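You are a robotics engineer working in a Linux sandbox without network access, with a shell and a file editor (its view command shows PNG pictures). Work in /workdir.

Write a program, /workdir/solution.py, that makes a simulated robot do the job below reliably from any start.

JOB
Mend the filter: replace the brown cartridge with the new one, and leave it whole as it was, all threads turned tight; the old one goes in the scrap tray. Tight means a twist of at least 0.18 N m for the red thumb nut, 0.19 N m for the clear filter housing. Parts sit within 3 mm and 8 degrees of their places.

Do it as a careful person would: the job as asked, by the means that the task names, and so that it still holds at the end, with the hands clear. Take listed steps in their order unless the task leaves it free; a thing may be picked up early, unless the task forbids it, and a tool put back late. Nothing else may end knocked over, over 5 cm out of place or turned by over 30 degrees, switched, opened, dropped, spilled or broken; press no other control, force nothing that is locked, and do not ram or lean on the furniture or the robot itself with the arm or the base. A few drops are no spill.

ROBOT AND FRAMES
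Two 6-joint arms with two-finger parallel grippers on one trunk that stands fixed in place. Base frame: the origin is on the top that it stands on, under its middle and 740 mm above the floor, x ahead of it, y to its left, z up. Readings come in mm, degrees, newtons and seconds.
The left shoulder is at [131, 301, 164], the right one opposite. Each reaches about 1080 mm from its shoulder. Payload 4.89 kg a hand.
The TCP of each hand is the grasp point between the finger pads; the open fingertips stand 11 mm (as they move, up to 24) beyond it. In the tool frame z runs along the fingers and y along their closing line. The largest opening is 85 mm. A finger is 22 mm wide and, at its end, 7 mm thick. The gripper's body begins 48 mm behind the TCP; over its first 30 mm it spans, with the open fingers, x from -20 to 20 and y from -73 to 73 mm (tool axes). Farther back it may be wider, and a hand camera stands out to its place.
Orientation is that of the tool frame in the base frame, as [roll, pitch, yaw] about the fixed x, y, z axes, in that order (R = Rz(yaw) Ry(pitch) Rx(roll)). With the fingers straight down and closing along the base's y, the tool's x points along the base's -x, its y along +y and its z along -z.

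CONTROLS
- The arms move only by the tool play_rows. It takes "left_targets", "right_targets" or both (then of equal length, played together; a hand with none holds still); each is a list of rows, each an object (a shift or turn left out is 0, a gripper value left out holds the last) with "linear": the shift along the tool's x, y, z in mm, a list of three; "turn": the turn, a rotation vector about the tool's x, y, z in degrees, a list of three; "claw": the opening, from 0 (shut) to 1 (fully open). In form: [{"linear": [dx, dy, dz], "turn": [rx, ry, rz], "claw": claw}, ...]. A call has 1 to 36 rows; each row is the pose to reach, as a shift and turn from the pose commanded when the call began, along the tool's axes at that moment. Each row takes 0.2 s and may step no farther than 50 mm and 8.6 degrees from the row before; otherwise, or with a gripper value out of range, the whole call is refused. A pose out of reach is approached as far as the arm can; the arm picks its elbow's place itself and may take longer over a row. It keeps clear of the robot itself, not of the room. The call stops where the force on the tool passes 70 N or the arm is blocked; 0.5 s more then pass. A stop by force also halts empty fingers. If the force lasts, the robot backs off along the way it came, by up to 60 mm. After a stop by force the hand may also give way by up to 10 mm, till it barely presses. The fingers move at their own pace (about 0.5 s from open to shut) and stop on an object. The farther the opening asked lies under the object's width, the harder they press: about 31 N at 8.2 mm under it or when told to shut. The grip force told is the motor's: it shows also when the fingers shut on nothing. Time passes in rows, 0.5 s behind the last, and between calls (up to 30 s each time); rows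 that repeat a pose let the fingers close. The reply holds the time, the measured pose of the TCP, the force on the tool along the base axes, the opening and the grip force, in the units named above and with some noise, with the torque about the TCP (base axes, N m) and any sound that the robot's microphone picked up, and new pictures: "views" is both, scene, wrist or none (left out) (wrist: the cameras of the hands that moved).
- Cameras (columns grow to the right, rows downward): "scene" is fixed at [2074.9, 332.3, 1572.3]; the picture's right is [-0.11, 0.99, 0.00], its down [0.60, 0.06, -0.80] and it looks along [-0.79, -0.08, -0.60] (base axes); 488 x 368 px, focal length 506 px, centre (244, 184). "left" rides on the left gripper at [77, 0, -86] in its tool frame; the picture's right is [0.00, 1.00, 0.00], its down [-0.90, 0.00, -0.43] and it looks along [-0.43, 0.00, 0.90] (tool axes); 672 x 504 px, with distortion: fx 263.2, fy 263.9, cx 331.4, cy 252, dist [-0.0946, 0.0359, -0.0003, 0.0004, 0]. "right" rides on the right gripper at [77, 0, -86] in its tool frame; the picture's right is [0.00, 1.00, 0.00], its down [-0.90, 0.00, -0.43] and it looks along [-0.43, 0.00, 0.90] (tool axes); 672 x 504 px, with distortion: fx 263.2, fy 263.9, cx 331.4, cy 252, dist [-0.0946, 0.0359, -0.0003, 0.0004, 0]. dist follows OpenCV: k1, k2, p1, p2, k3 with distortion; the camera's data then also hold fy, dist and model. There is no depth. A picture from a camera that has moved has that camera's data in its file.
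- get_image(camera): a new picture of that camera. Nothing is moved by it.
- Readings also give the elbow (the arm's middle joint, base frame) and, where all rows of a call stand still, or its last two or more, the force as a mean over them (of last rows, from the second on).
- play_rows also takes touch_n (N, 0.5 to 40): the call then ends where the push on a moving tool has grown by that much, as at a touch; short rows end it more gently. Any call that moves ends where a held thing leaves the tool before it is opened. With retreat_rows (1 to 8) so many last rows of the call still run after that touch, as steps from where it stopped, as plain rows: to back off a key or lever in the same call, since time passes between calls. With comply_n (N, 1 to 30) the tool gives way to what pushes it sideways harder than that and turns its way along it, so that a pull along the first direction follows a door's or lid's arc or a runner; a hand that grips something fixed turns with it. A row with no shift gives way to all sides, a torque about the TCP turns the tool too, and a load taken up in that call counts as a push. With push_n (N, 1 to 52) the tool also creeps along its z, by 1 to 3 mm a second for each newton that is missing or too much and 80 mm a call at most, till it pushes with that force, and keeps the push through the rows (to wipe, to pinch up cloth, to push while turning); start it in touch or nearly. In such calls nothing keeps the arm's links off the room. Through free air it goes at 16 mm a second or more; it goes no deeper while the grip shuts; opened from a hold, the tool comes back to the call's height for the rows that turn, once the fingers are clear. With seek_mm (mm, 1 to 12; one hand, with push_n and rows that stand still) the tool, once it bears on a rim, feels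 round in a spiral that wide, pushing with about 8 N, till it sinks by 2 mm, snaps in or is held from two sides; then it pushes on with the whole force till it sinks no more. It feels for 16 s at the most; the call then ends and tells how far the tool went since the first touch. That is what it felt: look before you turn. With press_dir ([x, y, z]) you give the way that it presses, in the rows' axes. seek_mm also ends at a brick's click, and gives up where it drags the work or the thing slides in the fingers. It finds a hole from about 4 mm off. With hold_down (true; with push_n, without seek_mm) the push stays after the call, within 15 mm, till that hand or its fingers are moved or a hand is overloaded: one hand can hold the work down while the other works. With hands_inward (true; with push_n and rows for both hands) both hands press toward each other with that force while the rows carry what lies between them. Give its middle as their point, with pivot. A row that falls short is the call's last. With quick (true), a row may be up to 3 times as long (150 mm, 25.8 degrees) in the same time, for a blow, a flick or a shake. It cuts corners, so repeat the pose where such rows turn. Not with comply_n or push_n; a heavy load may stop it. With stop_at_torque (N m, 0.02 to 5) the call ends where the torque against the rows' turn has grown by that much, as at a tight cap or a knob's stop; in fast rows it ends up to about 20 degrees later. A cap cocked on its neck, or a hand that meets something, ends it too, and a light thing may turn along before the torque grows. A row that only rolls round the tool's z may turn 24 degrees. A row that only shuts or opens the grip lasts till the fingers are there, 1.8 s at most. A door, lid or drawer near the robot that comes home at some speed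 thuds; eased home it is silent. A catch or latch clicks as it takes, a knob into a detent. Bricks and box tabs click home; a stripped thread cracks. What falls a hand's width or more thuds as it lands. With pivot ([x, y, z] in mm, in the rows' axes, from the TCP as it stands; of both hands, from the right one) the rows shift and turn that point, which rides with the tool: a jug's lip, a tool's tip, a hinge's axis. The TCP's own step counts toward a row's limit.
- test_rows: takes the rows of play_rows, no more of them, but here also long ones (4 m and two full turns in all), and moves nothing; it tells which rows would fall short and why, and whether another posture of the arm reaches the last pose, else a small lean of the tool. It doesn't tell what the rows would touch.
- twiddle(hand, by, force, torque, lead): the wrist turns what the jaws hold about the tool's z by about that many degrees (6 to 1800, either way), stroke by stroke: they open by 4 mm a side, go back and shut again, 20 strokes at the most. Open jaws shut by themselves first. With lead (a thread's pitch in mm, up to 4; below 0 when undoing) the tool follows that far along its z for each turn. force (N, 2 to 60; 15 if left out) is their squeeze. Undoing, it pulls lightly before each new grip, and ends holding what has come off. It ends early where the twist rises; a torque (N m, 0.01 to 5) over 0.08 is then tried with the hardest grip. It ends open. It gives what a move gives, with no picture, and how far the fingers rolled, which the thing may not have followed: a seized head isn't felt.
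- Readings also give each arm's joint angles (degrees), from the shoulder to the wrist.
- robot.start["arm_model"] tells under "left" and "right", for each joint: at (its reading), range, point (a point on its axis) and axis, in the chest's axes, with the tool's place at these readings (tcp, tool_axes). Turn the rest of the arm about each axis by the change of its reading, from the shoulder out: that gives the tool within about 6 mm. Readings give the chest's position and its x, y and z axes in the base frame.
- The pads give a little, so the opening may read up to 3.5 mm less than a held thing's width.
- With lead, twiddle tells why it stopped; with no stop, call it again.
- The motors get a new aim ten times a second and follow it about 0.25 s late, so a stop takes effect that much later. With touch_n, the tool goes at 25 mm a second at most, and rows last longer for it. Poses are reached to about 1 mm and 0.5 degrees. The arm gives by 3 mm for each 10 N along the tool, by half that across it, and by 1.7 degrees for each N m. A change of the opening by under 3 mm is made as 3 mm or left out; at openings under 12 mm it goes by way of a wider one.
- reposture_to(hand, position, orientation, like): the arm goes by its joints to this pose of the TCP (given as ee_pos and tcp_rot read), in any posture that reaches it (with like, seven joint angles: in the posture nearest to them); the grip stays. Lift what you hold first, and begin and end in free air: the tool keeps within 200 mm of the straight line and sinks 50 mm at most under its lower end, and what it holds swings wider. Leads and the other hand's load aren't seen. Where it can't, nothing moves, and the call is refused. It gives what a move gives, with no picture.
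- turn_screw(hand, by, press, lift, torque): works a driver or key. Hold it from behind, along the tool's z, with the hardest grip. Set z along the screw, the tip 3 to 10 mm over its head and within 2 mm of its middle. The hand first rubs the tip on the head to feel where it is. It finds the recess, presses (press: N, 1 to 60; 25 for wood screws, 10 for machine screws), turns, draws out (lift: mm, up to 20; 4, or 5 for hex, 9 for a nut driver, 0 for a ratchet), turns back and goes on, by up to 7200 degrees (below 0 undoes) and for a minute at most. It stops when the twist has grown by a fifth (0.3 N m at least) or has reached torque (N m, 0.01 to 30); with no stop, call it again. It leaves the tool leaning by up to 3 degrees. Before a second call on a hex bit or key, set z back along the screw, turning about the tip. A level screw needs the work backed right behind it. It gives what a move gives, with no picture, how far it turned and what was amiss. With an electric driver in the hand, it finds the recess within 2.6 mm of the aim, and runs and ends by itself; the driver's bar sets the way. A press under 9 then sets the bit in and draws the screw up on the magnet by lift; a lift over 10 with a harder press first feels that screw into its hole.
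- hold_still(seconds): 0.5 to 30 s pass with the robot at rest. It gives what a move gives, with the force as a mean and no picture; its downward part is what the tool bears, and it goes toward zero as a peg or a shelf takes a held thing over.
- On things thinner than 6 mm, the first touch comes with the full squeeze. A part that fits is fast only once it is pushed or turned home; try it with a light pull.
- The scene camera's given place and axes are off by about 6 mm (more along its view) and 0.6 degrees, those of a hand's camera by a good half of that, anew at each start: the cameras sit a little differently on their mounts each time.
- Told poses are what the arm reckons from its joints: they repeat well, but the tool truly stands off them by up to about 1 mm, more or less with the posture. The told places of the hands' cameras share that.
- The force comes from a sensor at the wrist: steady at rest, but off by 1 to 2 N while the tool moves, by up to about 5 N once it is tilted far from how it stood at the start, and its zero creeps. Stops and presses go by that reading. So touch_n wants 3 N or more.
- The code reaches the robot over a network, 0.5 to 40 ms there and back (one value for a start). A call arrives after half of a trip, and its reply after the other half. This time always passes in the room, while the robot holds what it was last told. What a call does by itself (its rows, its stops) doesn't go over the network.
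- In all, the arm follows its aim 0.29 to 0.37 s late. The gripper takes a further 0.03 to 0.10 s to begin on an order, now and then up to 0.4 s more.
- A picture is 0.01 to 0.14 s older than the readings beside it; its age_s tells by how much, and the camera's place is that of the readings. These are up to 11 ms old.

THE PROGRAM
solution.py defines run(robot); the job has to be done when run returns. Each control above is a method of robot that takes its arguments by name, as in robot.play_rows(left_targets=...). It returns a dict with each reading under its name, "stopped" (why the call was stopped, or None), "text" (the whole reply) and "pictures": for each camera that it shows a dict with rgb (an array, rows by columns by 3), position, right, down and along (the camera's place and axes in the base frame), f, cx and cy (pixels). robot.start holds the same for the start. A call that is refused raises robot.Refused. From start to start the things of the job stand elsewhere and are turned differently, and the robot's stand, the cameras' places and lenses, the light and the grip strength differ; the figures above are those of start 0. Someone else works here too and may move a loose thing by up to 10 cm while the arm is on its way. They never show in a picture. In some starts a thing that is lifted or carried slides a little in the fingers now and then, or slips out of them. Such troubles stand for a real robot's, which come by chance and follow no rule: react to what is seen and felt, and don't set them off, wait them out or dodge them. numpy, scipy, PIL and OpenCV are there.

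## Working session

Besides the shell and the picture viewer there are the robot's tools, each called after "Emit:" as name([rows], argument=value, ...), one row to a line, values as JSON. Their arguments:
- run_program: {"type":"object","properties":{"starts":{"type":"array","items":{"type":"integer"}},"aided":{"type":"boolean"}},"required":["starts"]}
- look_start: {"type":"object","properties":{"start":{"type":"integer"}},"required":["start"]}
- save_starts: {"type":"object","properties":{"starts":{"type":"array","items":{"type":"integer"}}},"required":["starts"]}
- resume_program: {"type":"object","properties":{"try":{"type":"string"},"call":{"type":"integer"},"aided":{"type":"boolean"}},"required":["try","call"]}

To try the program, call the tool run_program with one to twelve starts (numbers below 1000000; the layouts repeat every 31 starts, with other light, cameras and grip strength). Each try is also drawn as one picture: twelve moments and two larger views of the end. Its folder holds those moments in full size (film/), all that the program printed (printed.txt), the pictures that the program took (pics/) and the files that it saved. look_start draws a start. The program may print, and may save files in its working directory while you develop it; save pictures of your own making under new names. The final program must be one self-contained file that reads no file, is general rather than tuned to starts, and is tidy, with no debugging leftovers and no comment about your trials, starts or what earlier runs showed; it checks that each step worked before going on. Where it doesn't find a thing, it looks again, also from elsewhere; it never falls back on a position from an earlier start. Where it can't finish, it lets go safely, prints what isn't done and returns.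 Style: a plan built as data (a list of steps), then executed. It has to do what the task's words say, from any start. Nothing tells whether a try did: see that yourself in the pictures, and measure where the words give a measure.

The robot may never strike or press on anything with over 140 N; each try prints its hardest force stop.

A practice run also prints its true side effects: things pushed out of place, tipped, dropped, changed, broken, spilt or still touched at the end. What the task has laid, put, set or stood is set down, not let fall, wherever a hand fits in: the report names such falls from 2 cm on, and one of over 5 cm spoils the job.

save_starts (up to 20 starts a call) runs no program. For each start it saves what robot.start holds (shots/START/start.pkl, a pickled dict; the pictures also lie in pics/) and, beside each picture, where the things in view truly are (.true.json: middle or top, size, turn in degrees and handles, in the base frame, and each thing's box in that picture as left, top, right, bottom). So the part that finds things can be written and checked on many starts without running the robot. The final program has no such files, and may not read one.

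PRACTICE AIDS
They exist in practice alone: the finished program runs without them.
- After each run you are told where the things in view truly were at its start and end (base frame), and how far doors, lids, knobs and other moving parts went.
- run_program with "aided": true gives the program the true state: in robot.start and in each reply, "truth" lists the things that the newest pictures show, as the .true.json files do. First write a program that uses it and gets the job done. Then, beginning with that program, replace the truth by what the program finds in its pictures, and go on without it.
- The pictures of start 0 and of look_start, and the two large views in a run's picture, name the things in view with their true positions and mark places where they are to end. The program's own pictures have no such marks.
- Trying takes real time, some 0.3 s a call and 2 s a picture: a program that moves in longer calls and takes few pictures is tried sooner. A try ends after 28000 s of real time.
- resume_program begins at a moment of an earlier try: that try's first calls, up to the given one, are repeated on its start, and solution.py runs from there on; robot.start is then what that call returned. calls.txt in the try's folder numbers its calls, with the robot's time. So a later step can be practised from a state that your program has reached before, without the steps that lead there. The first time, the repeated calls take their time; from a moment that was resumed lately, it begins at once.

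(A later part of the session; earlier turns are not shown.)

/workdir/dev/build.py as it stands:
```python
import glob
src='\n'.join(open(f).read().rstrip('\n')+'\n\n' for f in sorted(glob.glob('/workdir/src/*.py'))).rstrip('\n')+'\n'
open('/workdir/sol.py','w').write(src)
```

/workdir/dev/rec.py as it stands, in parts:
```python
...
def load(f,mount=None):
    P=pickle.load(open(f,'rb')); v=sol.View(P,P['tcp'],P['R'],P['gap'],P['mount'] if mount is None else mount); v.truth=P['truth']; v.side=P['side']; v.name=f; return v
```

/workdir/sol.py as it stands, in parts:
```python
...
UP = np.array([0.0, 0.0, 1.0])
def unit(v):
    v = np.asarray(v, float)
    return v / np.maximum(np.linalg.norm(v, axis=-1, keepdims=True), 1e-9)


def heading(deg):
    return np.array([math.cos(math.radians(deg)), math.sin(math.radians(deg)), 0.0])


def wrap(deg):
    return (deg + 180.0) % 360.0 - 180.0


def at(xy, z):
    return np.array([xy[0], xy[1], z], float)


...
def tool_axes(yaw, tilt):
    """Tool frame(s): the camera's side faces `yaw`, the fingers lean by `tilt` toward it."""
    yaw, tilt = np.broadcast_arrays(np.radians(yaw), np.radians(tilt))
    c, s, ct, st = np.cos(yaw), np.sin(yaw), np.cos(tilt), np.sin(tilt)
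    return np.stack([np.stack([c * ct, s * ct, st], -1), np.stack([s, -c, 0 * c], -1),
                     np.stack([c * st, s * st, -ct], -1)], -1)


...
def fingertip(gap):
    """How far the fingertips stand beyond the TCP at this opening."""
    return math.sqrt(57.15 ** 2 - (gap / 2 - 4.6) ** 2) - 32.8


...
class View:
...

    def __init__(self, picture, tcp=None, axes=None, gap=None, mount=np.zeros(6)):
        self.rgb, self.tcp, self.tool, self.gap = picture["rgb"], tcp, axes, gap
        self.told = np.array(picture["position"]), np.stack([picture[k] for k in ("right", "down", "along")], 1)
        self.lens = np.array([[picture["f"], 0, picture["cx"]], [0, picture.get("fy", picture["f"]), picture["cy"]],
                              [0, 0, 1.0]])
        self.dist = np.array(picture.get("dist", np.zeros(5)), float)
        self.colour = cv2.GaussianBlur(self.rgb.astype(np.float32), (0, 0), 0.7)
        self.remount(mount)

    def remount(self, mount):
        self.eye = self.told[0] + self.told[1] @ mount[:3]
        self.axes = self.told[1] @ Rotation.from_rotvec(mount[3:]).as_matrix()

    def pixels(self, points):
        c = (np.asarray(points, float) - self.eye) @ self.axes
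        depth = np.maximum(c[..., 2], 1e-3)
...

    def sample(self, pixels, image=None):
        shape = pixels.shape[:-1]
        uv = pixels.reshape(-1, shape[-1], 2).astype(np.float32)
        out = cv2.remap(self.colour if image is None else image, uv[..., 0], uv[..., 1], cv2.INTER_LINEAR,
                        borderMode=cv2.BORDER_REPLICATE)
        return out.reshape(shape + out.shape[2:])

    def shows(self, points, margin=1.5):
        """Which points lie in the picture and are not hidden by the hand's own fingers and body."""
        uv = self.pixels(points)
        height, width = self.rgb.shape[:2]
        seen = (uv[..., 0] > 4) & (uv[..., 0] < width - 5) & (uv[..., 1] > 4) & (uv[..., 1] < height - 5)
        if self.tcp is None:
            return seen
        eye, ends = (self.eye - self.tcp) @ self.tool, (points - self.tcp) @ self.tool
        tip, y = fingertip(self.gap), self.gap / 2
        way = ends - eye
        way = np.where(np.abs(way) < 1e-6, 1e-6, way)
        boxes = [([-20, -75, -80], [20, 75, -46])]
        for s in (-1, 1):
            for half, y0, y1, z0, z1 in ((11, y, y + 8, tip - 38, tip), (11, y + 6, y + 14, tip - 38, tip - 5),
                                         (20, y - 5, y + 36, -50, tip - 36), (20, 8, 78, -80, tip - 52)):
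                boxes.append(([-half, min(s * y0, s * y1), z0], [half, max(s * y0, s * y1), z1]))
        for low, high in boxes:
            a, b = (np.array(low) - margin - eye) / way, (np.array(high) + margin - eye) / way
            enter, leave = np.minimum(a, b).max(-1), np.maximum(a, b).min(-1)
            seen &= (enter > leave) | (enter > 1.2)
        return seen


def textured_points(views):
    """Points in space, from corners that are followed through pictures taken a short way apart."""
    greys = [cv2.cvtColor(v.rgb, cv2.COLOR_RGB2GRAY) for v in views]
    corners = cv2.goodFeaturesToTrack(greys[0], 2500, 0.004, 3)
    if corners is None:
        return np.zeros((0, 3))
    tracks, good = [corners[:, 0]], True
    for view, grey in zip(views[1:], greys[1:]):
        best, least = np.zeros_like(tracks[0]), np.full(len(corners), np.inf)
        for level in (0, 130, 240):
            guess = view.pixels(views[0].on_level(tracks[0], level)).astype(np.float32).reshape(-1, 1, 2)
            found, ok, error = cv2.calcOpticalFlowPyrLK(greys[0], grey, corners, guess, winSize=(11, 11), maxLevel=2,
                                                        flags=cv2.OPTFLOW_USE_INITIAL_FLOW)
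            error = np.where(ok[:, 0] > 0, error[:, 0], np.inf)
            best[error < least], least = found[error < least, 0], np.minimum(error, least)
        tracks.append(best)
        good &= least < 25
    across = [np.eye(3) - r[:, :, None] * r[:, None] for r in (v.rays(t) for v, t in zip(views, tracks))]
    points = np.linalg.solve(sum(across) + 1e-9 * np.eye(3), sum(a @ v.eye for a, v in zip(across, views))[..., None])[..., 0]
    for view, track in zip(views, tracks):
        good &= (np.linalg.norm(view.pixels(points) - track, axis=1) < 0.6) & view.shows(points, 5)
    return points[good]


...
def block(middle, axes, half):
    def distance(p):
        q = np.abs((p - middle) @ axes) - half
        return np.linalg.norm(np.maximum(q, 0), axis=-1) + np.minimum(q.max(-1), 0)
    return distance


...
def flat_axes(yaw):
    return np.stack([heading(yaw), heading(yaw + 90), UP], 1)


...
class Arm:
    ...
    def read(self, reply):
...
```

View /workdir/dev/z.png

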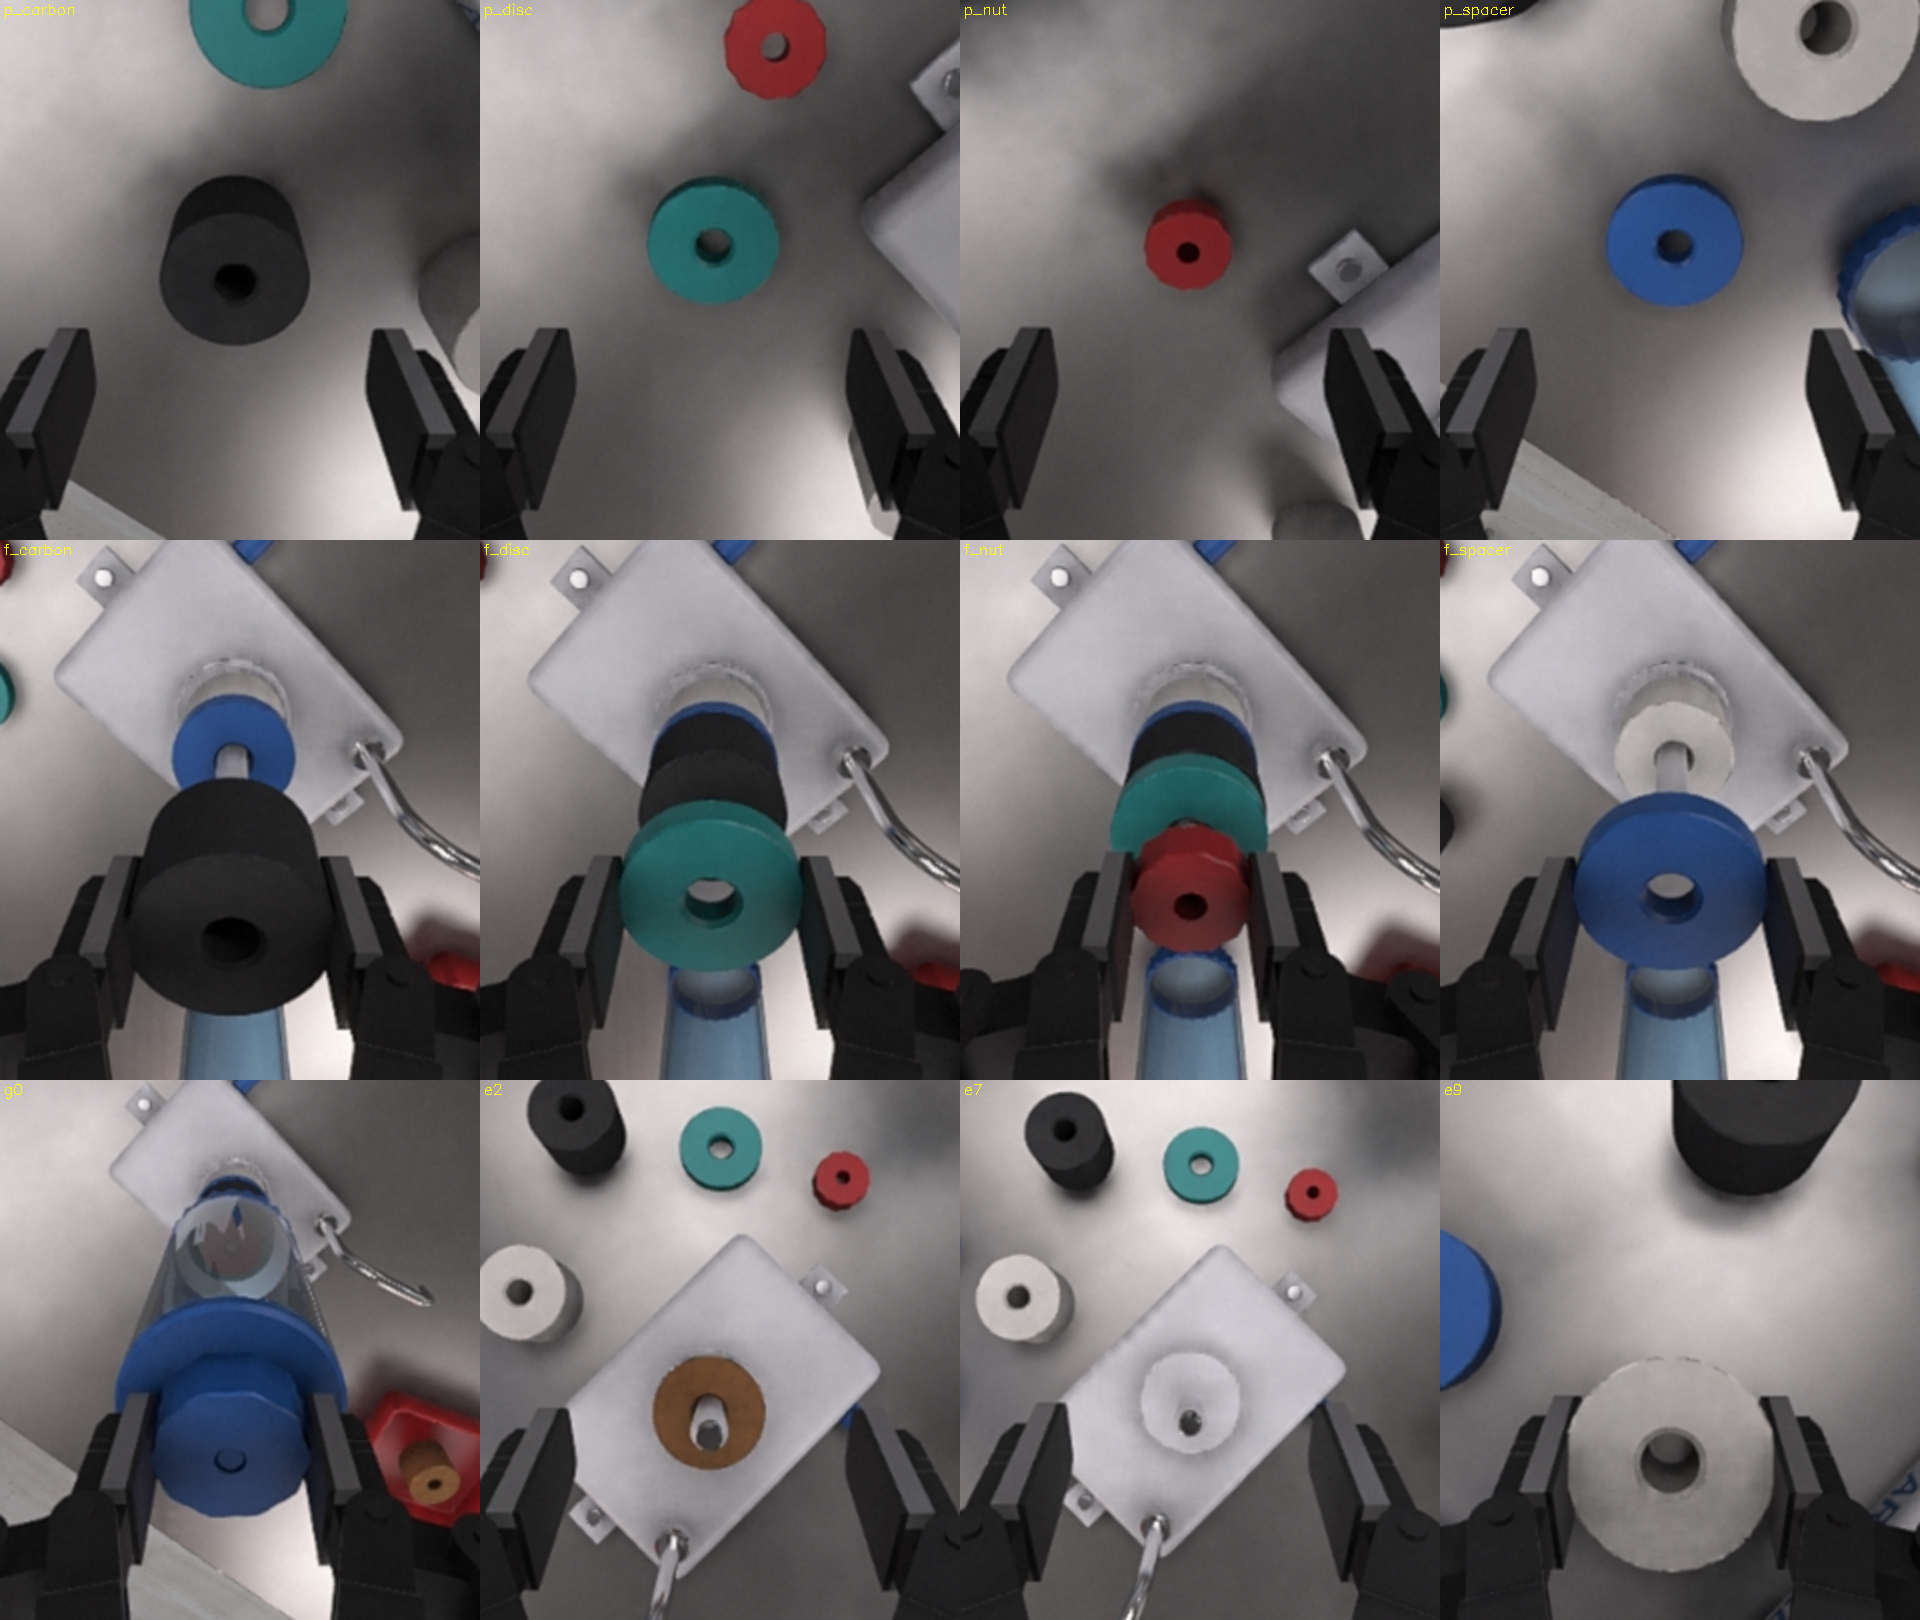

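```bash
cd /workdir; cat > src/0_head.py <<'E'
"""Mend the water filter: take it apart, swap the cartridge, and screw it together again.

Lengths are in mm, angles in degrees. A hand's pose is [x, y, z, yaw, tilt], see tool_axes.
"""
import itertools
import math
from dataclasses import dataclass

import cv2
import numpy as np
from scipy.optimize import least_squares
from scipy.spatial.transform import Rotation


class Trouble(Exception):
    """A step did not work out."""


@dataclass(frozen=True)
class Part:
    """A round part. Heights are taken from its underside."""
    name: str
    colour: str
    radius: float
    face: float             # height of its round top face
    wall: float             # height at which the wall under that face begins
    height: float
    bore: float             # radius of the hole in its face, or 0
    seat: float             # where its underside is when it is on the filter, over the table
    width: float            # between the fingers
    grip: float             # height of the TCP that holds it from straight above
    tilt: float = 0.0       # lean of the hand, for parts that sit too low on the rod for the palm
    pitch: float = 0.0      # of its thread
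    thread: float = 0.0     # how far over its seat it rests before it is turned
    tight: float = 0.0      # the twist asked for, N m


HOUSING = Part("clear housing", "blue", 31.5, 141, 138, 161, 0, 26, 39.5, 168, pitch=3, thread=6, tight=0.19)
NUT = Part("red thumb nut", "red", 15.8, 14, 0, 14, 4.2, 138, 31, 27, pitch=1.25, thread=7, tight=0.18)
DISC = Part("teal disc", "teal", 24, 11, 0, 11, 7.5, 127, 47, 25)
CARBON = Part("carbon block", "black", 24, 38, 0, 38, 7.5, 89, 47, 36)
SPACER = Part("blue spacer", "blue", 25, 11, 0, 11, 7.5, 78, 49, 26)
OLD = Part("brown cartridge", "brown", 24, 40, 0, 40, 7.5, 38, 47, 28, tilt=30)
NEW = Part("new cartridge", "white", 24, 40, 0, 40, 7.5, 38, 47, 28, tilt=30)

OPEN = 85.0                          # the widest opening of the fingers
ROD_TOP = 150.0
PLATE = (77.0, 53.0, 26.0)           # the filter's base: half length, half width, height
TRAY = (75.0, 60.0, 35.0)            # half length, half width, height
LEAFLET = (420.0, 193.0, 265.0)      # width, depth of its foot, height
LEAFLET_LEAN = 26.8
E
python3 - <<'E'
s=open('/workdir/src/b1_view.py').read()
a=s.index('    def shows(self'); b=s.index('def textured_points')
s=s[:a]+'''    def shows(self, points):
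        """Which points lie in the picture and are not hidden by the hand itself."""
        return self.sample(self.pixels(points), self.clear) > 0.99

    def unhidden(self):
        """A mask of the pixels that the hand's own fingers and body leave free."""
        tip, y = fingertip(self.gap), self.gap / 2
        boxes = [([-20, -75, -70], [20, 75, -46])]
        for s in (-1, 1):
            for half, y0, y1, z0, z1 in ((11, y, y + 8, tip - 38, tip), (11, y + 6, y + 14, tip - 38, tip - 5),
                                         (20, y - 5, y + 36, -50, tip - 36), (20, 8, 78, -70, tip - 52)):
                boxes.append(([-half, min(s * y0, s * y1), z0], [half, max(s * y0, s * y1), z1]))
        mask = np.pad(np.ones(np.subtract(self.rgb.shape[:2], 8), np.float32), 4)
        for low, high in boxes:
            corners = np.array(list(itertools.product(*np.linspace(np.subtract(low, 1.5), np.add(high, 1.5), 3).T)))
            hull = cv2.convexHull(np.clip(self.pixels(self.tcp + corners @ self.tool.T), -3000, 3000).astype(np.int32))
            cv2.fillConvexPoly(mask, hull, 0.0)
        return mask

    def likeness(self, colour):
        """How well each pixel fits a named colour, from 0 to 1."""
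        hue, saturation, value = np.moveaxis(self.hsv, -1, 0)
        ramp = lambda x, a, b: np.clip((x - a) / (b - a), 0, 1)
        if colour == "white":
            return ramp(saturation, 0.3, 0.2) * ramp(value, 60, 90)
        if colour == "black":
            return ramp(saturation * value, 35, 20) * ramp(value, 115, 85)
        middle, spread, least = {"blue": (217, 20, 0.5), "red": (358, 14, 0.5), "teal": (175, 20, 0.4),
                                 "brown": (28, 12, 0.35)}[colour]
        return (ramp(np.abs(wrap(hue - middle)), spread + 8, spread) * ramp(saturation, least - 0.12, least)
                * ramp(value, 15, 30))


'''+s[b:]
s=s.replace('def __init__(self, picture, tcp=None, axes=None, gap=None, mount=np.zeros(6)):','def __init__(self, picture, tcp, axes, gap, mount):')
s=s.replace('''picture.get("fy", picture["f"]), picture["cy"]],
                              [0, 0, 1.0]])''','''picture["fy"], picture["cy"]], [0, 0, 1.0]])''').replace('picture.get("dist", np.zeros(5))','picture["dist"]')
s=s.replace('''        self.remount(mount)

''','''        self.remount(mount)
        self.clear = self.unhidden()
        spread, top = np.ptp(self.colour, axis=2), self.colour.max(2)
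        grey = self.colour[(spread < 0.3 * top) & (top > 50) & (top < 240)]
        cast = np.median(grey / grey.mean(1, keepdims=True), 0) if len(grey) else np.ones(3, np.float32)
        self.hsv = cv2.cvtColor(self.colour / cast, cv2.COLOR_RGB2HSV)

''',1)
s=s.replace('''    def sample(self, pixels, image=None):
        shape = pixels.shape[:-1]
        uv = pixels.reshape(-1, shape[-1], 2).astype(np.float32)
        out = cv2.remap(self.colour if image is None else image, uv[..., 0], uv[..., 1], cv2.INTER_LINEAR,
                        borderMode=cv2.BORDER_REPLICATE)
''','''    @staticmethod
    def sample(pixels, image):
        shape = pixels.shape[:-1]
        uv = pixels.reshape(-1, shape[-1], 2).astype(np.float32)
        out = cv2.remap(image, uv[..., 0], uv[..., 1], cv2.INTER_LINEAR, borderMode=cv2.BORDER_REPLICATE)
''')
s=s.replace('view.shows(points, 5)','view.shows(points)')
open('/workdir/src/b1_view.py','w').write(s)
E
cat > src/b2_find.py <<'E'
# --------------------------------------------------------------------------- finding things

class Leaflet:
    """The leaning board of instructions. `front` is the middle of its lower edge, `axes` its flat frame."""

    def __init__(self, front, yaw, half):
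        self.front, self.axes, self.half = front, flat_axes(yaw), half
        lean = math.radians(LEAFLET_LEAN)
        self.slope = self.axes @ np.array([[1, 0, 0], [0, math.sin(lean), -math.cos(lean)],
                                           [0, math.cos(lean), math.sin(lean)]])
        self.length = LEAFLET[2] / math.cos(lean)

    def solids(self):
        return [block(self.front + self.slope[:, 1] * self.length / 2, self.slope, [self.half, self.length / 2, 6]),
                block(self.front + self.axes[:, 1] * LEAFLET[1] / 2, self.axes, [self.half, LEAFLET[1] / 2, 4])]

    def hides(self, eye, points):
        a, b = (eye - self.front) @ self.slope, (points - self.front) @ self.slope
        share = a[2] / np.where(np.abs(a[2] - b[..., 2]) < 1e-6, 1e-6, a[2] - b[..., 2])
        hit = a + share[..., None] * (b - a)
        return ((share > 0) & (share < 1.02) & (np.abs(hit[..., 0]) < self.half)
                & (hit[..., 1] > 0) & (hit[..., 1] < self.length))


def find_leaflet(points):
    """The board as a leaning plane through the points of its print, or None. An end not seen is taken as far out."""
    points = points[(points[:, 2] > 15) & (points[:, 2] < LEAFLET[2] + 10) & (np.abs(points[:, :2]).max(1) < 1200)]
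    if len(points) < 30:
        return None
    slant = math.tan(math.radians(LEAFLET_LEAN))
    depth = lambda yaw: points @ heading(yaw + 90) - slant * points[:, 2]
    votes = [np.convolve(np.histogram(depth(yaw), np.arange(-2000, 2000, 4.0))[0], [1, 2, 2, 2, 1], "same")
             for yaw in range(360)]
    yaw, slot = np.unravel_index(np.argmax(votes), np.shape(votes))
    yaw, back = least_squares(lambda p: depth(p[0]) - p[1], [yaw, slot * 4.0 - 1998], loss="cauchy", f_scale=4).x
    along = np.sort(points[np.abs(depth(yaw) - back) < 10] @ heading(yaw))
    first = np.argmax(np.searchsorted(along, along + LEAFLET[0]) - np.arange(len(along)))
    along = along[first:np.searchsorted(along, along[first] + LEAFLET[0])]
    if len(along) < 30:
        return None
    low, high = along[2], along[-3]
    return Leaflet(back * heading(yaw + 90) + (low + high) / 2 * heading(yaw), yaw, LEAFLET[0] - (high - low) / 2)


def level_grid(middle, span, step, z):
    ticks = np.arange(-(span // step), span // step + 1) * step
    x, y = np.meshgrid(middle[0] + ticks, middle[1] + ticks)
    return np.stack([x, y, np.full_like(x, z)], -1)


def edge_field(image):
    """Each pixel's edge direction as a doubled angle (cos, sin), of length near 1 on clear edges."""
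    gx, gy = (cv2.Sobel(np.log(image + 12), cv2.CV_32F, *d, scale=1 / 8) for d in ((1, 0), (0, 1)))
    power = (gx * gx + gy * gy).sum(2) + 0.03 ** 2
    return (gx * gx - gy * gy).sum(2) / power, (2 * gx * gy).sum(2) / power


def evidence(view, part, grid, leaflet):
    """For each point of a level grid, how well the picture shows the part's face centred there (up to 1)."""
    step, pixels = grid[0, 1, 0] - grid[0, 0, 0], view.pixels(grid)
    seen = view.sample(pixels, view.clear) > 0.99
    if leaflet:
        seen &= ~leaflet.hides(view.eye, grid)
    image = view.sample(pixels, view.colour)
    x, y = np.moveaxis(level_grid((0, 0), part.radius + 12, step, 0)[..., :2], -1, 0)
    r, double = np.hypot(x, y), 2 * np.arctan2(y, x)
    mean = lambda values, weights, turn=1: cv2.filter2D((values * seen).astype(np.float32), -1,
                                                        (weights * turn / weights.sum()).astype(np.float32))
    cos, sin = edge_field(image)

    def ring(radius):
        band = np.exp(-0.5 * ((r - radius) / (0.6 * step)) ** 2)
        return np.maximum(mean(cos, band, np.cos(double)) + mean(sin, band, np.sin(double)), 0)

    face = (r > part.bore + 2) & (r < part.radius - 2)
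    fits = view.sample(pixels, view.likeness(part.colour))
    score = mean(fits, face) ** 2 * ring(part.radius)
    if part.colour == "white":
        grey = image.mean(2)
        dark = 1 - mean(grey, r < part.bore - 2) / (mean(grey, face) + 1)
        return np.sqrt(score) * ring(part.bore - 0.5) * np.clip(dark / 0.3, 0, 1)
    if part.colour == "black":
        return np.sqrt(score * ring(part.bore))
    return score * (1 - mean(fits, (r > part.radius + 6) & (r < part.radius + 12)))


def candidates(views, part, middle, span, foot, leaflet, step):
    """Places where the part may stand, the likeliest first, each with its evidence."""
    grid = level_grid(middle, span + part.radius + 12, step, foot + part.face)
    reach = np.ones((3, 3), np.uint8) if len(views) == 1 else np.ones((5, 5), np.uint8)
    total = sum(np.maximum(cv2.dilate(e, reach) * 0.9 + e * 0.1 - 0.15, 0)
                for e in (evidence(v, part, grid, leaflet) for v in views))
    distance = lambda xy: np.hypot(grid[..., 0] - xy[0], grid[..., 1] - xy[1])
    total[distance(middle) > span] = 0
    found = []
    while total.max() > 0.1 and len(found) < 4:
        best = np.unravel_index(total.argmax(), total.shape)
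        found.append((at(grid[best], foot), float(total[best])))
        total[distance(grid[best]) < 30] = 0
    return found


def outline(part, eye):
    """Points on the part's round edges that are seen from `eye`, their tangents, and which are on the bore.

    All is in the part's own frame.
    """
    out = np.array([heading(a) for a in range(0, 360, 4)])
    facing = out @ eye > part.radius
    points = out * part.radius + np.where(facing, part.wall, part.face)[:, None] * UP
    if part.bore:
        points, out = np.r_[points, out[::3] * part.bore + part.face * UP], np.r_[out, out[::3]]
    else:
        over = points + (eye - points) * ((part.height - points[:, 2:]) / (eye[2] - points[:, 2:]))
        free = np.hypot(over[:, 0], over[:, 1]) > part.width / 2 + 3
        points, out = points[free], out[free]
    return points, np.cross(UP, out), np.hypot(points[:, 0], points[:, 1]) < part.radius / 2


def trace(view, part, foot, reach):
    """Look for the part's edges up to `reach` mm beside where they are expected.

    Gives a function that tells by how many mm a part at some place, its bore wider by some mm, misses them.
    """
    points, tangents, inner = outline(part, view.eye - foot)
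    pixels = view.pixels(foot + points)
    along = unit(view.pixels(foot + points + tangents) - pixels)
    normals = np.c_[along[:, 1], -along[:, 0]]
    scale = np.linalg.norm(view.eye - foot - part.face * UP) / view.lens[0, 0]
    offsets = np.arange(-1, 1.01, 0.04) * (reach / scale + 1.5)
    line = pixels[:, None] + offsets[:, None] * normals[:, None]
    profile = sum(view.sample(line + k * along[:, None], view.colour) for k in (-1, 0, 1)) / 3
    step = offsets[1] - offsets[0]
    slope = cv2.GaussianBlur(np.linalg.norm(np.gradient(profile, step, axis=1), axis=2), (0, 0), 0.5 / step, sigmaY=0.01)
    peak = np.argmax(slope * np.exp(-0.5 * (offsets / offsets[-1]) ** 2), 1)
    strength = slope[np.arange(len(peak)), peak]
    ridge = np.maximum(slope - 0.6 * strength[:, None], 0) * (np.abs(offsets - offsets[peak, None]) < 1.8)
    edges = pixels + ((ridge @ offsets) / (ridge.sum(1) + 1e-9))[:, None] * normals
    free = view.sample(edges + 2 * normals, view.clear) * view.sample(edges - 2 * normals, view.clear) > 0.99
    keep = free & (strength > 3) & (np.abs(offsets[peak]) < offsets[-2])
    weight = np.minimum(strength / 15, 1) * scale
    widen = np.cross(tangents, UP) * inner[:, None]

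    def misses(place, wider):
        return (((view.pixels(place + points + wider * widen) - edges) * normals).sum(1) * weight)[keep]
    return misses


def measure(view, part, foot, slack=0.0):
    """Refine where the upright part is, and tell the share of its edges that agree.

    Its height may differ from the given one by about `slack`.
    """
    shift = np.zeros(4)
    place = lambda p: foot + p[:3] * [1, 1, slack]
    for reach in (4.0, 2.0, 1.2, 1.2):
        misses = trace(view, part, place(shift), reach)
        shift = least_squares(lambda p: np.r_[misses(place(p), p[3]), 0.01 * p[:2], 0.3 * p[2:]], shift,
                              loss="cauchy", f_scale=reach / 5).x
    agree = np.abs(misses(place(shift), shift[3])) < 0.5
    return place(shift), agree.sum() / len(outline(part, view.eye - foot)[0])


def calibrate(views, foot):
    """From close pictures of the housing's cap: the filter's axis, the camera's mount, and the mean miss."""
    for view in views:
        view.remount(np.zeros(6))
    fit, scale = np.r_[foot[:2], np.zeros(6)], np.array([3, 3, 3, 0.006, 0.006, 0.006])
    places = [measure(v, HOUSING, (candidates([v], HOUSING, foot, 30, foot[2], None, 1.0) or [(foot, 0)])[0][0])[0]
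              for v in views]
    for _ in range(3):
        traces = [trace(v, HOUSING, p, 1.5) for v, p in zip(views, places)]

        def misses(p):
            for view in views:
                view.remount(p[2:] * scale)
            return np.concatenate([t(at(p, foot[2]), 0) for t in traces] + [0.5 * p[2:]])
        fit = least_squares(misses, fit, loss="soft_l1", f_scale=0.25).x
        miss = np.abs(misses(fit)).mean()
        places = [at(fit, foot[2])] * len(views)
    return places[0], fit[2:] * scale, miss
E
python3 dev/build.py; cat > /tmp/t5.py <<'E'
import sys; sys.path[:0]=['/workdir','/workdir/dev']
import pickle, glob, numpy as np, cv2, rec, time
from sol import *
np.set_printoptions(precision=1,suppress=True,linewidth=200)
for d in sorted(glob.glob('runs/015_*')):
    V=[rec.load(f) for f in sorted(glob.glob(d+'/v*.pkl'))]
    T={}
    for v in V[::-1]:
        for t in v.truth: T[t['name']]=t
    t0=time.time()
    Lf=find_leaflet(np.concatenate([textured_points(V[3*k:3*k+3]) for k in range(4)]))
    print(d,end=' ')
    if Lf: 
        print('leaflet',Lf.front+Lf.axes[:,1]*96.5,round(math.degrees(math.atan2(Lf.axes[1,0],Lf.axes[0,0]))),round(Lf.half),end=' true ')
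    print([T['leaflet'][k] for k in ('centre','yaw')] if 'leaflet' in T else None)
    S=V[0:12:3]+V[2:12:3]
    c=candidates(S,HOUSING,(250,0),600,26,Lf,2.5); print('  F',[(p[:2],round(e,2)) for p,e in c],T.get('clear filter housing',{}).get('centre'))
    c=candidates(S,NEW,c[0][0],400,0,Lf,1.5); print('  N',[(p[:2],round(e,2)) for p,e in c],T.get('new cartridge',{}).get('centre'),round(time.time()-t0,1))
E
python3 /tmp/t5.py | sed 's/array//g'
```

```text
runs/015_start62 leaflet [-223.6   58.8    0. ] 38 229 true [[-208.0, 59.0, 133.0], 39.0]
  F [(([190.,  90.]), 2.26)] [191.0, 92.0, 107.0]
  N [(([190. , -46.5]), 2.79), (([127., 117.]), 0.38), (([227.5, 187.5]), 0.2)] [192.0, -47.0, 20.0] 8.5
runs/015_start63 leaflet [-316.6  -67.     0. ] 44 219 true None
  F [(([ 77.5, -85. ]), 2.34)] [85.0, -85.0, 107.0]
  N [(([  19., -256.]), 0.76)] [29.0, -255.0, 20.0] 10.3
runs/015_start66 leaflet [488.1 236.5   0. ] -87 220 true [[478.0, 237.0, 133.0], -85.0]
  F [(([230. ,  -2.5]), 2.49)] [230.0, 0.0, 107.0]
  N [(([173., 287.]), 2.21)] [176.0, 291.0, 20.0] 9.3
runs/015_start67 leaflet [-292.8 -155.5    0. ] 64 227 true None
  F [(([  45., -120.]), 1.15)] [50.0, -120.0, 107.0]
  N [(([  85.5, -213. ]), 0.7), (([ -24. , -103.5]), 0.47), (([76.5, -3. ]), 0.15)] [92.0, -209.0, 20.0] 9.1
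runs/015_start70 leaflet [531.7 173.9   0. ] -110 230 true [[523.0, 174.0, 133.0], -111.0]
  F [(([232.5,  95. ]), 2.1)] [230.0, 100.0, 107.0]
  N [(([318., 104.]), 2.91)] [315.0, 107.0, 20.0] 9.0
runs/015_start73 leaflet [479.8 228.6   0. ] -97 222 true None
  F [(([132.5, 102.5]), 1.96)] [130.0, 100.0, 107.0]
  N [(([ -4., 200.]), 1.55), (([167. ,  45.5]), 0.25), (([ 62., -34.]), 0.14)] [0.0, 187.0, 20.0] 9.9
runs/015_start77 leaflet [353.4 339.1   0. ] -70 262 true [[354.0, 319.0, 133.0], -70.0]
  F [(([132.5,  97.5]), 2.29)] [130.0, 100.0, 107.0]
  N [(([111.5, 267. ]), 1.48), (([201.5,  21. ]), 0.15), (([168.5,  36. ]), 0.15)] [110.0, 271.0, 20.0] 7.5
runs/015_start80 leaflet [-194.  -189.8    0. ] 94 223 true [[-187.0, -184.0, 133.0], 95.0]
  F [(([120.,   0.]), 2.55)] [120.0, 0.0, 107.0]
  N [(([ 294., -192.]), 2.63)] [295.0, -192.0, 20.0] 8.9
runs/015_start81 leaflet [ 196.7 -103.9    0. ] 80 226 true [[201.0, -102.0, 133.0], 80.0]
  F [(([422.5,  45. ]), 1.97)] [420.0, 50.0, 107.0]
  N [(([628., -18.]), 2.92), (([602.5,  34.5]), 0.17)] [628.0, -15.0, 20.0] 8.8
runs/015_start86 leaflet [ 174.1 -257.1    0. ] 134 229 true [[171.0, -245.0, 133.0], 134.0]
  F [(([262.5, -22.5]), 2.07)] [262.0, -21.0, 107.0]
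  N [(([ 340.5, -165. ]), 2.19)] [337.0, -162.0, 20.0] 9.3
runs/015_start88 leaflet [-211.6  102.5    0. ] 38 230 true [[-204.0, 106.0, 133.0], 38.0]
  F [(([190. ,  87.5]), 2.29)] [191.0, 92.0, 107.0]
  N [(([299.5, -83.5]), 2.9)] [300.0, -77.0, 20.0] 9.0
runs/015_start90 leaflet [ 272.3 -377.7    0. ] 127 221 true [[276.0, -372.0, 133.0], 127.0]
  F [(([262.5, -22.5]), 1.56)] [262.0, -21.0, 107.0]
  N [(([400.5, -48. ]), 2.53)] [397.0, -49.0, 20.0] 9.2
```

```bash
cd /workdir; cat > /tmp/t6.py <<'E'
import sys; sys.path[:0]=['/workdir','/workdir/dev']
import pickle, glob, numpy as np, cv2, rec, time, sol, dataclasses
from sol import *
np.set_printoptions(precision=2,suppress=True,linewidth=200)
D={}
for d in sorted(glob.glob('runs/015_*')):
    V=[rec.load(f) for f in sorted(glob.glob(d+'/v*c.pkl'))]
    if V: D[d]=V
def go(show):
    ms=[];Z=[]
    for d,V in D.items():
        F=np.array([t for v in V for t in v.truth if 'housing' in t['name']][0]['centre'][:2])
        p,m,miss=calibrate(V,at(F+[3,-2],26)); ms.append(miss); Z.append(m[:3])
        if show:
            print(d[-2:],p[:2]-F,m[:3],np.degrees(m[3:]),round(miss,3))
            print('     ',[ (np.round(q-p,2).tolist(),round(a,2)) for q,a in (measure(v,sol.HOUSING,p,2) for v in V)].__repr__().replace('np.float64',''))
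    return np.mean(ms),np.mean(Z,0)
print(go(1))
H=sol.HOUSING
for r,f,w in ((31.5,141,137),(31.5,140,137),(31.5,142,139),(31,141,138),(32,141,138),(31.5,141,139),(31.5,139,136),(31.5,143,140)):
    sol.HOUSING=dataclasses.replace(H,radius=r,face=f,wall=w); print(r,f,w,go(0))
E
python3 /tmp/t6.py
```

```text
62 [-1.2  -0.42] [-0.7   3.37  2.61] [-0.32  0.16 -0.09] 0.262
      [([-0.13, -0.34, 2.32], (1.0)), ([-0.0, 0.04, 1.63], (0.9)), ([-0.2, -0.07, 0.46], (0.94)), ([-0.26, -0.01, 0.18], (0.88)), ([-0.17, -0.17, 0.37], (0.86)), ([0.12, 0.01, -0.23], (0.98))]
66 [0.22 0.25] [ 0.01  0.63 -1.4 ] [-0.3   0.15  0.21] 0.273
      [([-0.13, 0.15, 1.87], (1.0)), ([0.1, 0.36, 1.5], (0.95)), ([-0.01, 0.05, 0.31], (0.91)), ([0.17, -0.16, -0.11], (0.86)), ([-0.0, -0.17, -0.35], (0.79)), ([-0.06, 0.13, -0.52], (0.97))]
70 [ 2.21 -0.14] [ 0.61  1.59 -2.6 ] [ 0.09  0.03 -0.16] 0.281
      [([-0.02, 0.1, -1.02], (1.0)), ([0.05, -0.52, 2.0], (0.77)), ([0.16, 0.24, 0.35], (0.75)), ([-0.05, -0.05, -0.14], (0.89)), ([-0.08, -0.79, 0.47], (0.81)), ([-0.22, 0.12, -0.75], (1.0))]
80 [0.26 0.09] [ 1.63 -0.25 -1.05] [ 0.39 -0.19  0.12] 0.241
      [([0.03, -0.03, -0.27], (1.0)), ([-0.14, 0.53, 2.06], (0.97)), ([-0.17, -0.02, 0.25], (0.81)), ([0.09, -0.01, 0.06], (0.89)), ([0.08, 0.27, 0.43], (0.84)), ([0.14, -0.03, -0.86], (0.98))]
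81 [-0.77 -0.04] [-0.75 -0.55  3.84] [ 0.37  0.26 -0.33] 0.218
      [([0.07, -0.07, -0.59], (1.0)), ([-0.4, 0.37, 1.31], (0.93)), ([-0.11, -0.15, -0.11], (0.89)), ([-0.29, -0.3, 0.33], (0.9)), ([0.03, 0.03, 0.09], (0.92)), ([0.16, 0.14, -0.94], (0.94))]
86 [ 0.1  -0.15] [2.87 2.58 2.71] [ 0.24 -0.05  0.01] 0.238
      [([-0.08, 0.26, 1.59], (1.0)), ([-0.07, -0.06, 1.74], (0.95)), ([0.11, 0.05, -0.5], (0.83)), ([-0.12, 0.04, 0.14], (0.95)), ([-0.19, 0.29, 0.12], (0.86)), ([0.08, 0.0, -0.3], (0.97))]
88 [-0.28  1.01] [3.74 0.8  5.27] [-0.06  0.01 -0.16] 0.191
      [([-0.01, -0.06, 0.3], (1.0)), ([-0.16, -0.08, 1.0], (0.95)), ([0.15, -0.12, -0.0], (0.94)), ([0.09, 0.03, 0.51], (0.86)), ([-0.1, 0.02, -0.41], (0.89)), ([0.07, -0.04, 0.01], (0.93))]
90 [-0.7  -0.31] [ 0.96 -0.66 -0.4 ] [-0.01 -0.07 -0.  ] 0.245
      [([-0.09, 0.17, 1.77], (1.0)), ([-0.18, 0.35, 1.57], (0.93)), ([-0.05, -0.08, -0.38], (0.75)), ([0.3, 0.09, -0.47], (0.86)), ([-0.09, -0.04, -0.28], (0.84)), ([0.07, 0.07, -0.53], (0.97))]
(np.float64(0.2435171580937607), array([1.05, 0.94, 1.12]))
31.5 141 137 (np.float64(0.23202733853271723), array([1.07, 0.71, 0.99]))
31.5 140 137 (np.float64(0.25725105311417373), array([1.13, 0.41, 1.81]))
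31.5 142 139 (np.float64(0.2544009183238437), array([0.97, 1.53, 0.41]))
31 141 138 (np.float64(0.3057207671602934), array([1.12, 1.23, 3.63]))
32 141 138 (np.float64(0.26297207500722114), array([ 0.96,  0.83, -1.52]))
31.5 141 139 (np.float64(0.25854880926330626), array([1.03, 1.15, 1.26]))
31.5 139 136 (np.float64(0.2975047903094762), array([ 1.2 , -0.11,  2.46]))
31.5 143 140 (np.float64(0.2826326038175095), array([ 0.91,  2.19, -0.3 ]))
```

```bash
cd /workdir; cat > /tmp/t7.py <<'E'
import sys; sys.path[:0]=['/workdir','/workdir/dev']
import pickle, glob, numpy as np, cv2, rec, time, sol, dataclasses
from sol import *
ims=[]
for s in (70,88):
    V=[rec.load(f) for f in sorted(glob.glob(f'runs/015_start{s}/v*c.pkl'))]
    F=np.array([t for v in V for t in v.truth if 'housing' in t['name']][0]['centre'][:2])
    p,m,miss=calibrate(V,at(F,26))
    for v in V[1:3]+V[5:]:
        v.remount(m)
        tr=trace(v,HOUSING,p,1.5); cl={n:c.cell_contents for n,c in zip(tr.__code__.co_freevars,tr.__closure__)}
        c=v.pixels(p+141*UP).astype(int); x0,y0=c-62; k=5
        im=cv2.resize(cv2.cvtColor(v.rgb[y0:y0+124,x0:x0+124],cv2.COLOR_RGB2BGR),None,fx=k,fy=k,interpolation=cv2.INTER_CUBIC)
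        P=v.pixels(p+cl['points']); E=cl['edges']
        f=lambda q:tuple(((q-[x0,y0]+0.5)*k).astype(int).tolist())
        for a,b,kp in zip(P,E,cl['keep']):
            if kp: cv2.line(im,f(a),f(a+(b-a)*10),(0,255,255),1); cv2.circle(im,f(a),1,(0,0,255),-1)
        ims.append(im)
cv2.imwrite('dev/z.png',np.vstack([np.hstack(ims[i:i+3]) for i in (0,3)]))
E
python3 /tmp/t7.py
```

```text
(no output)
```

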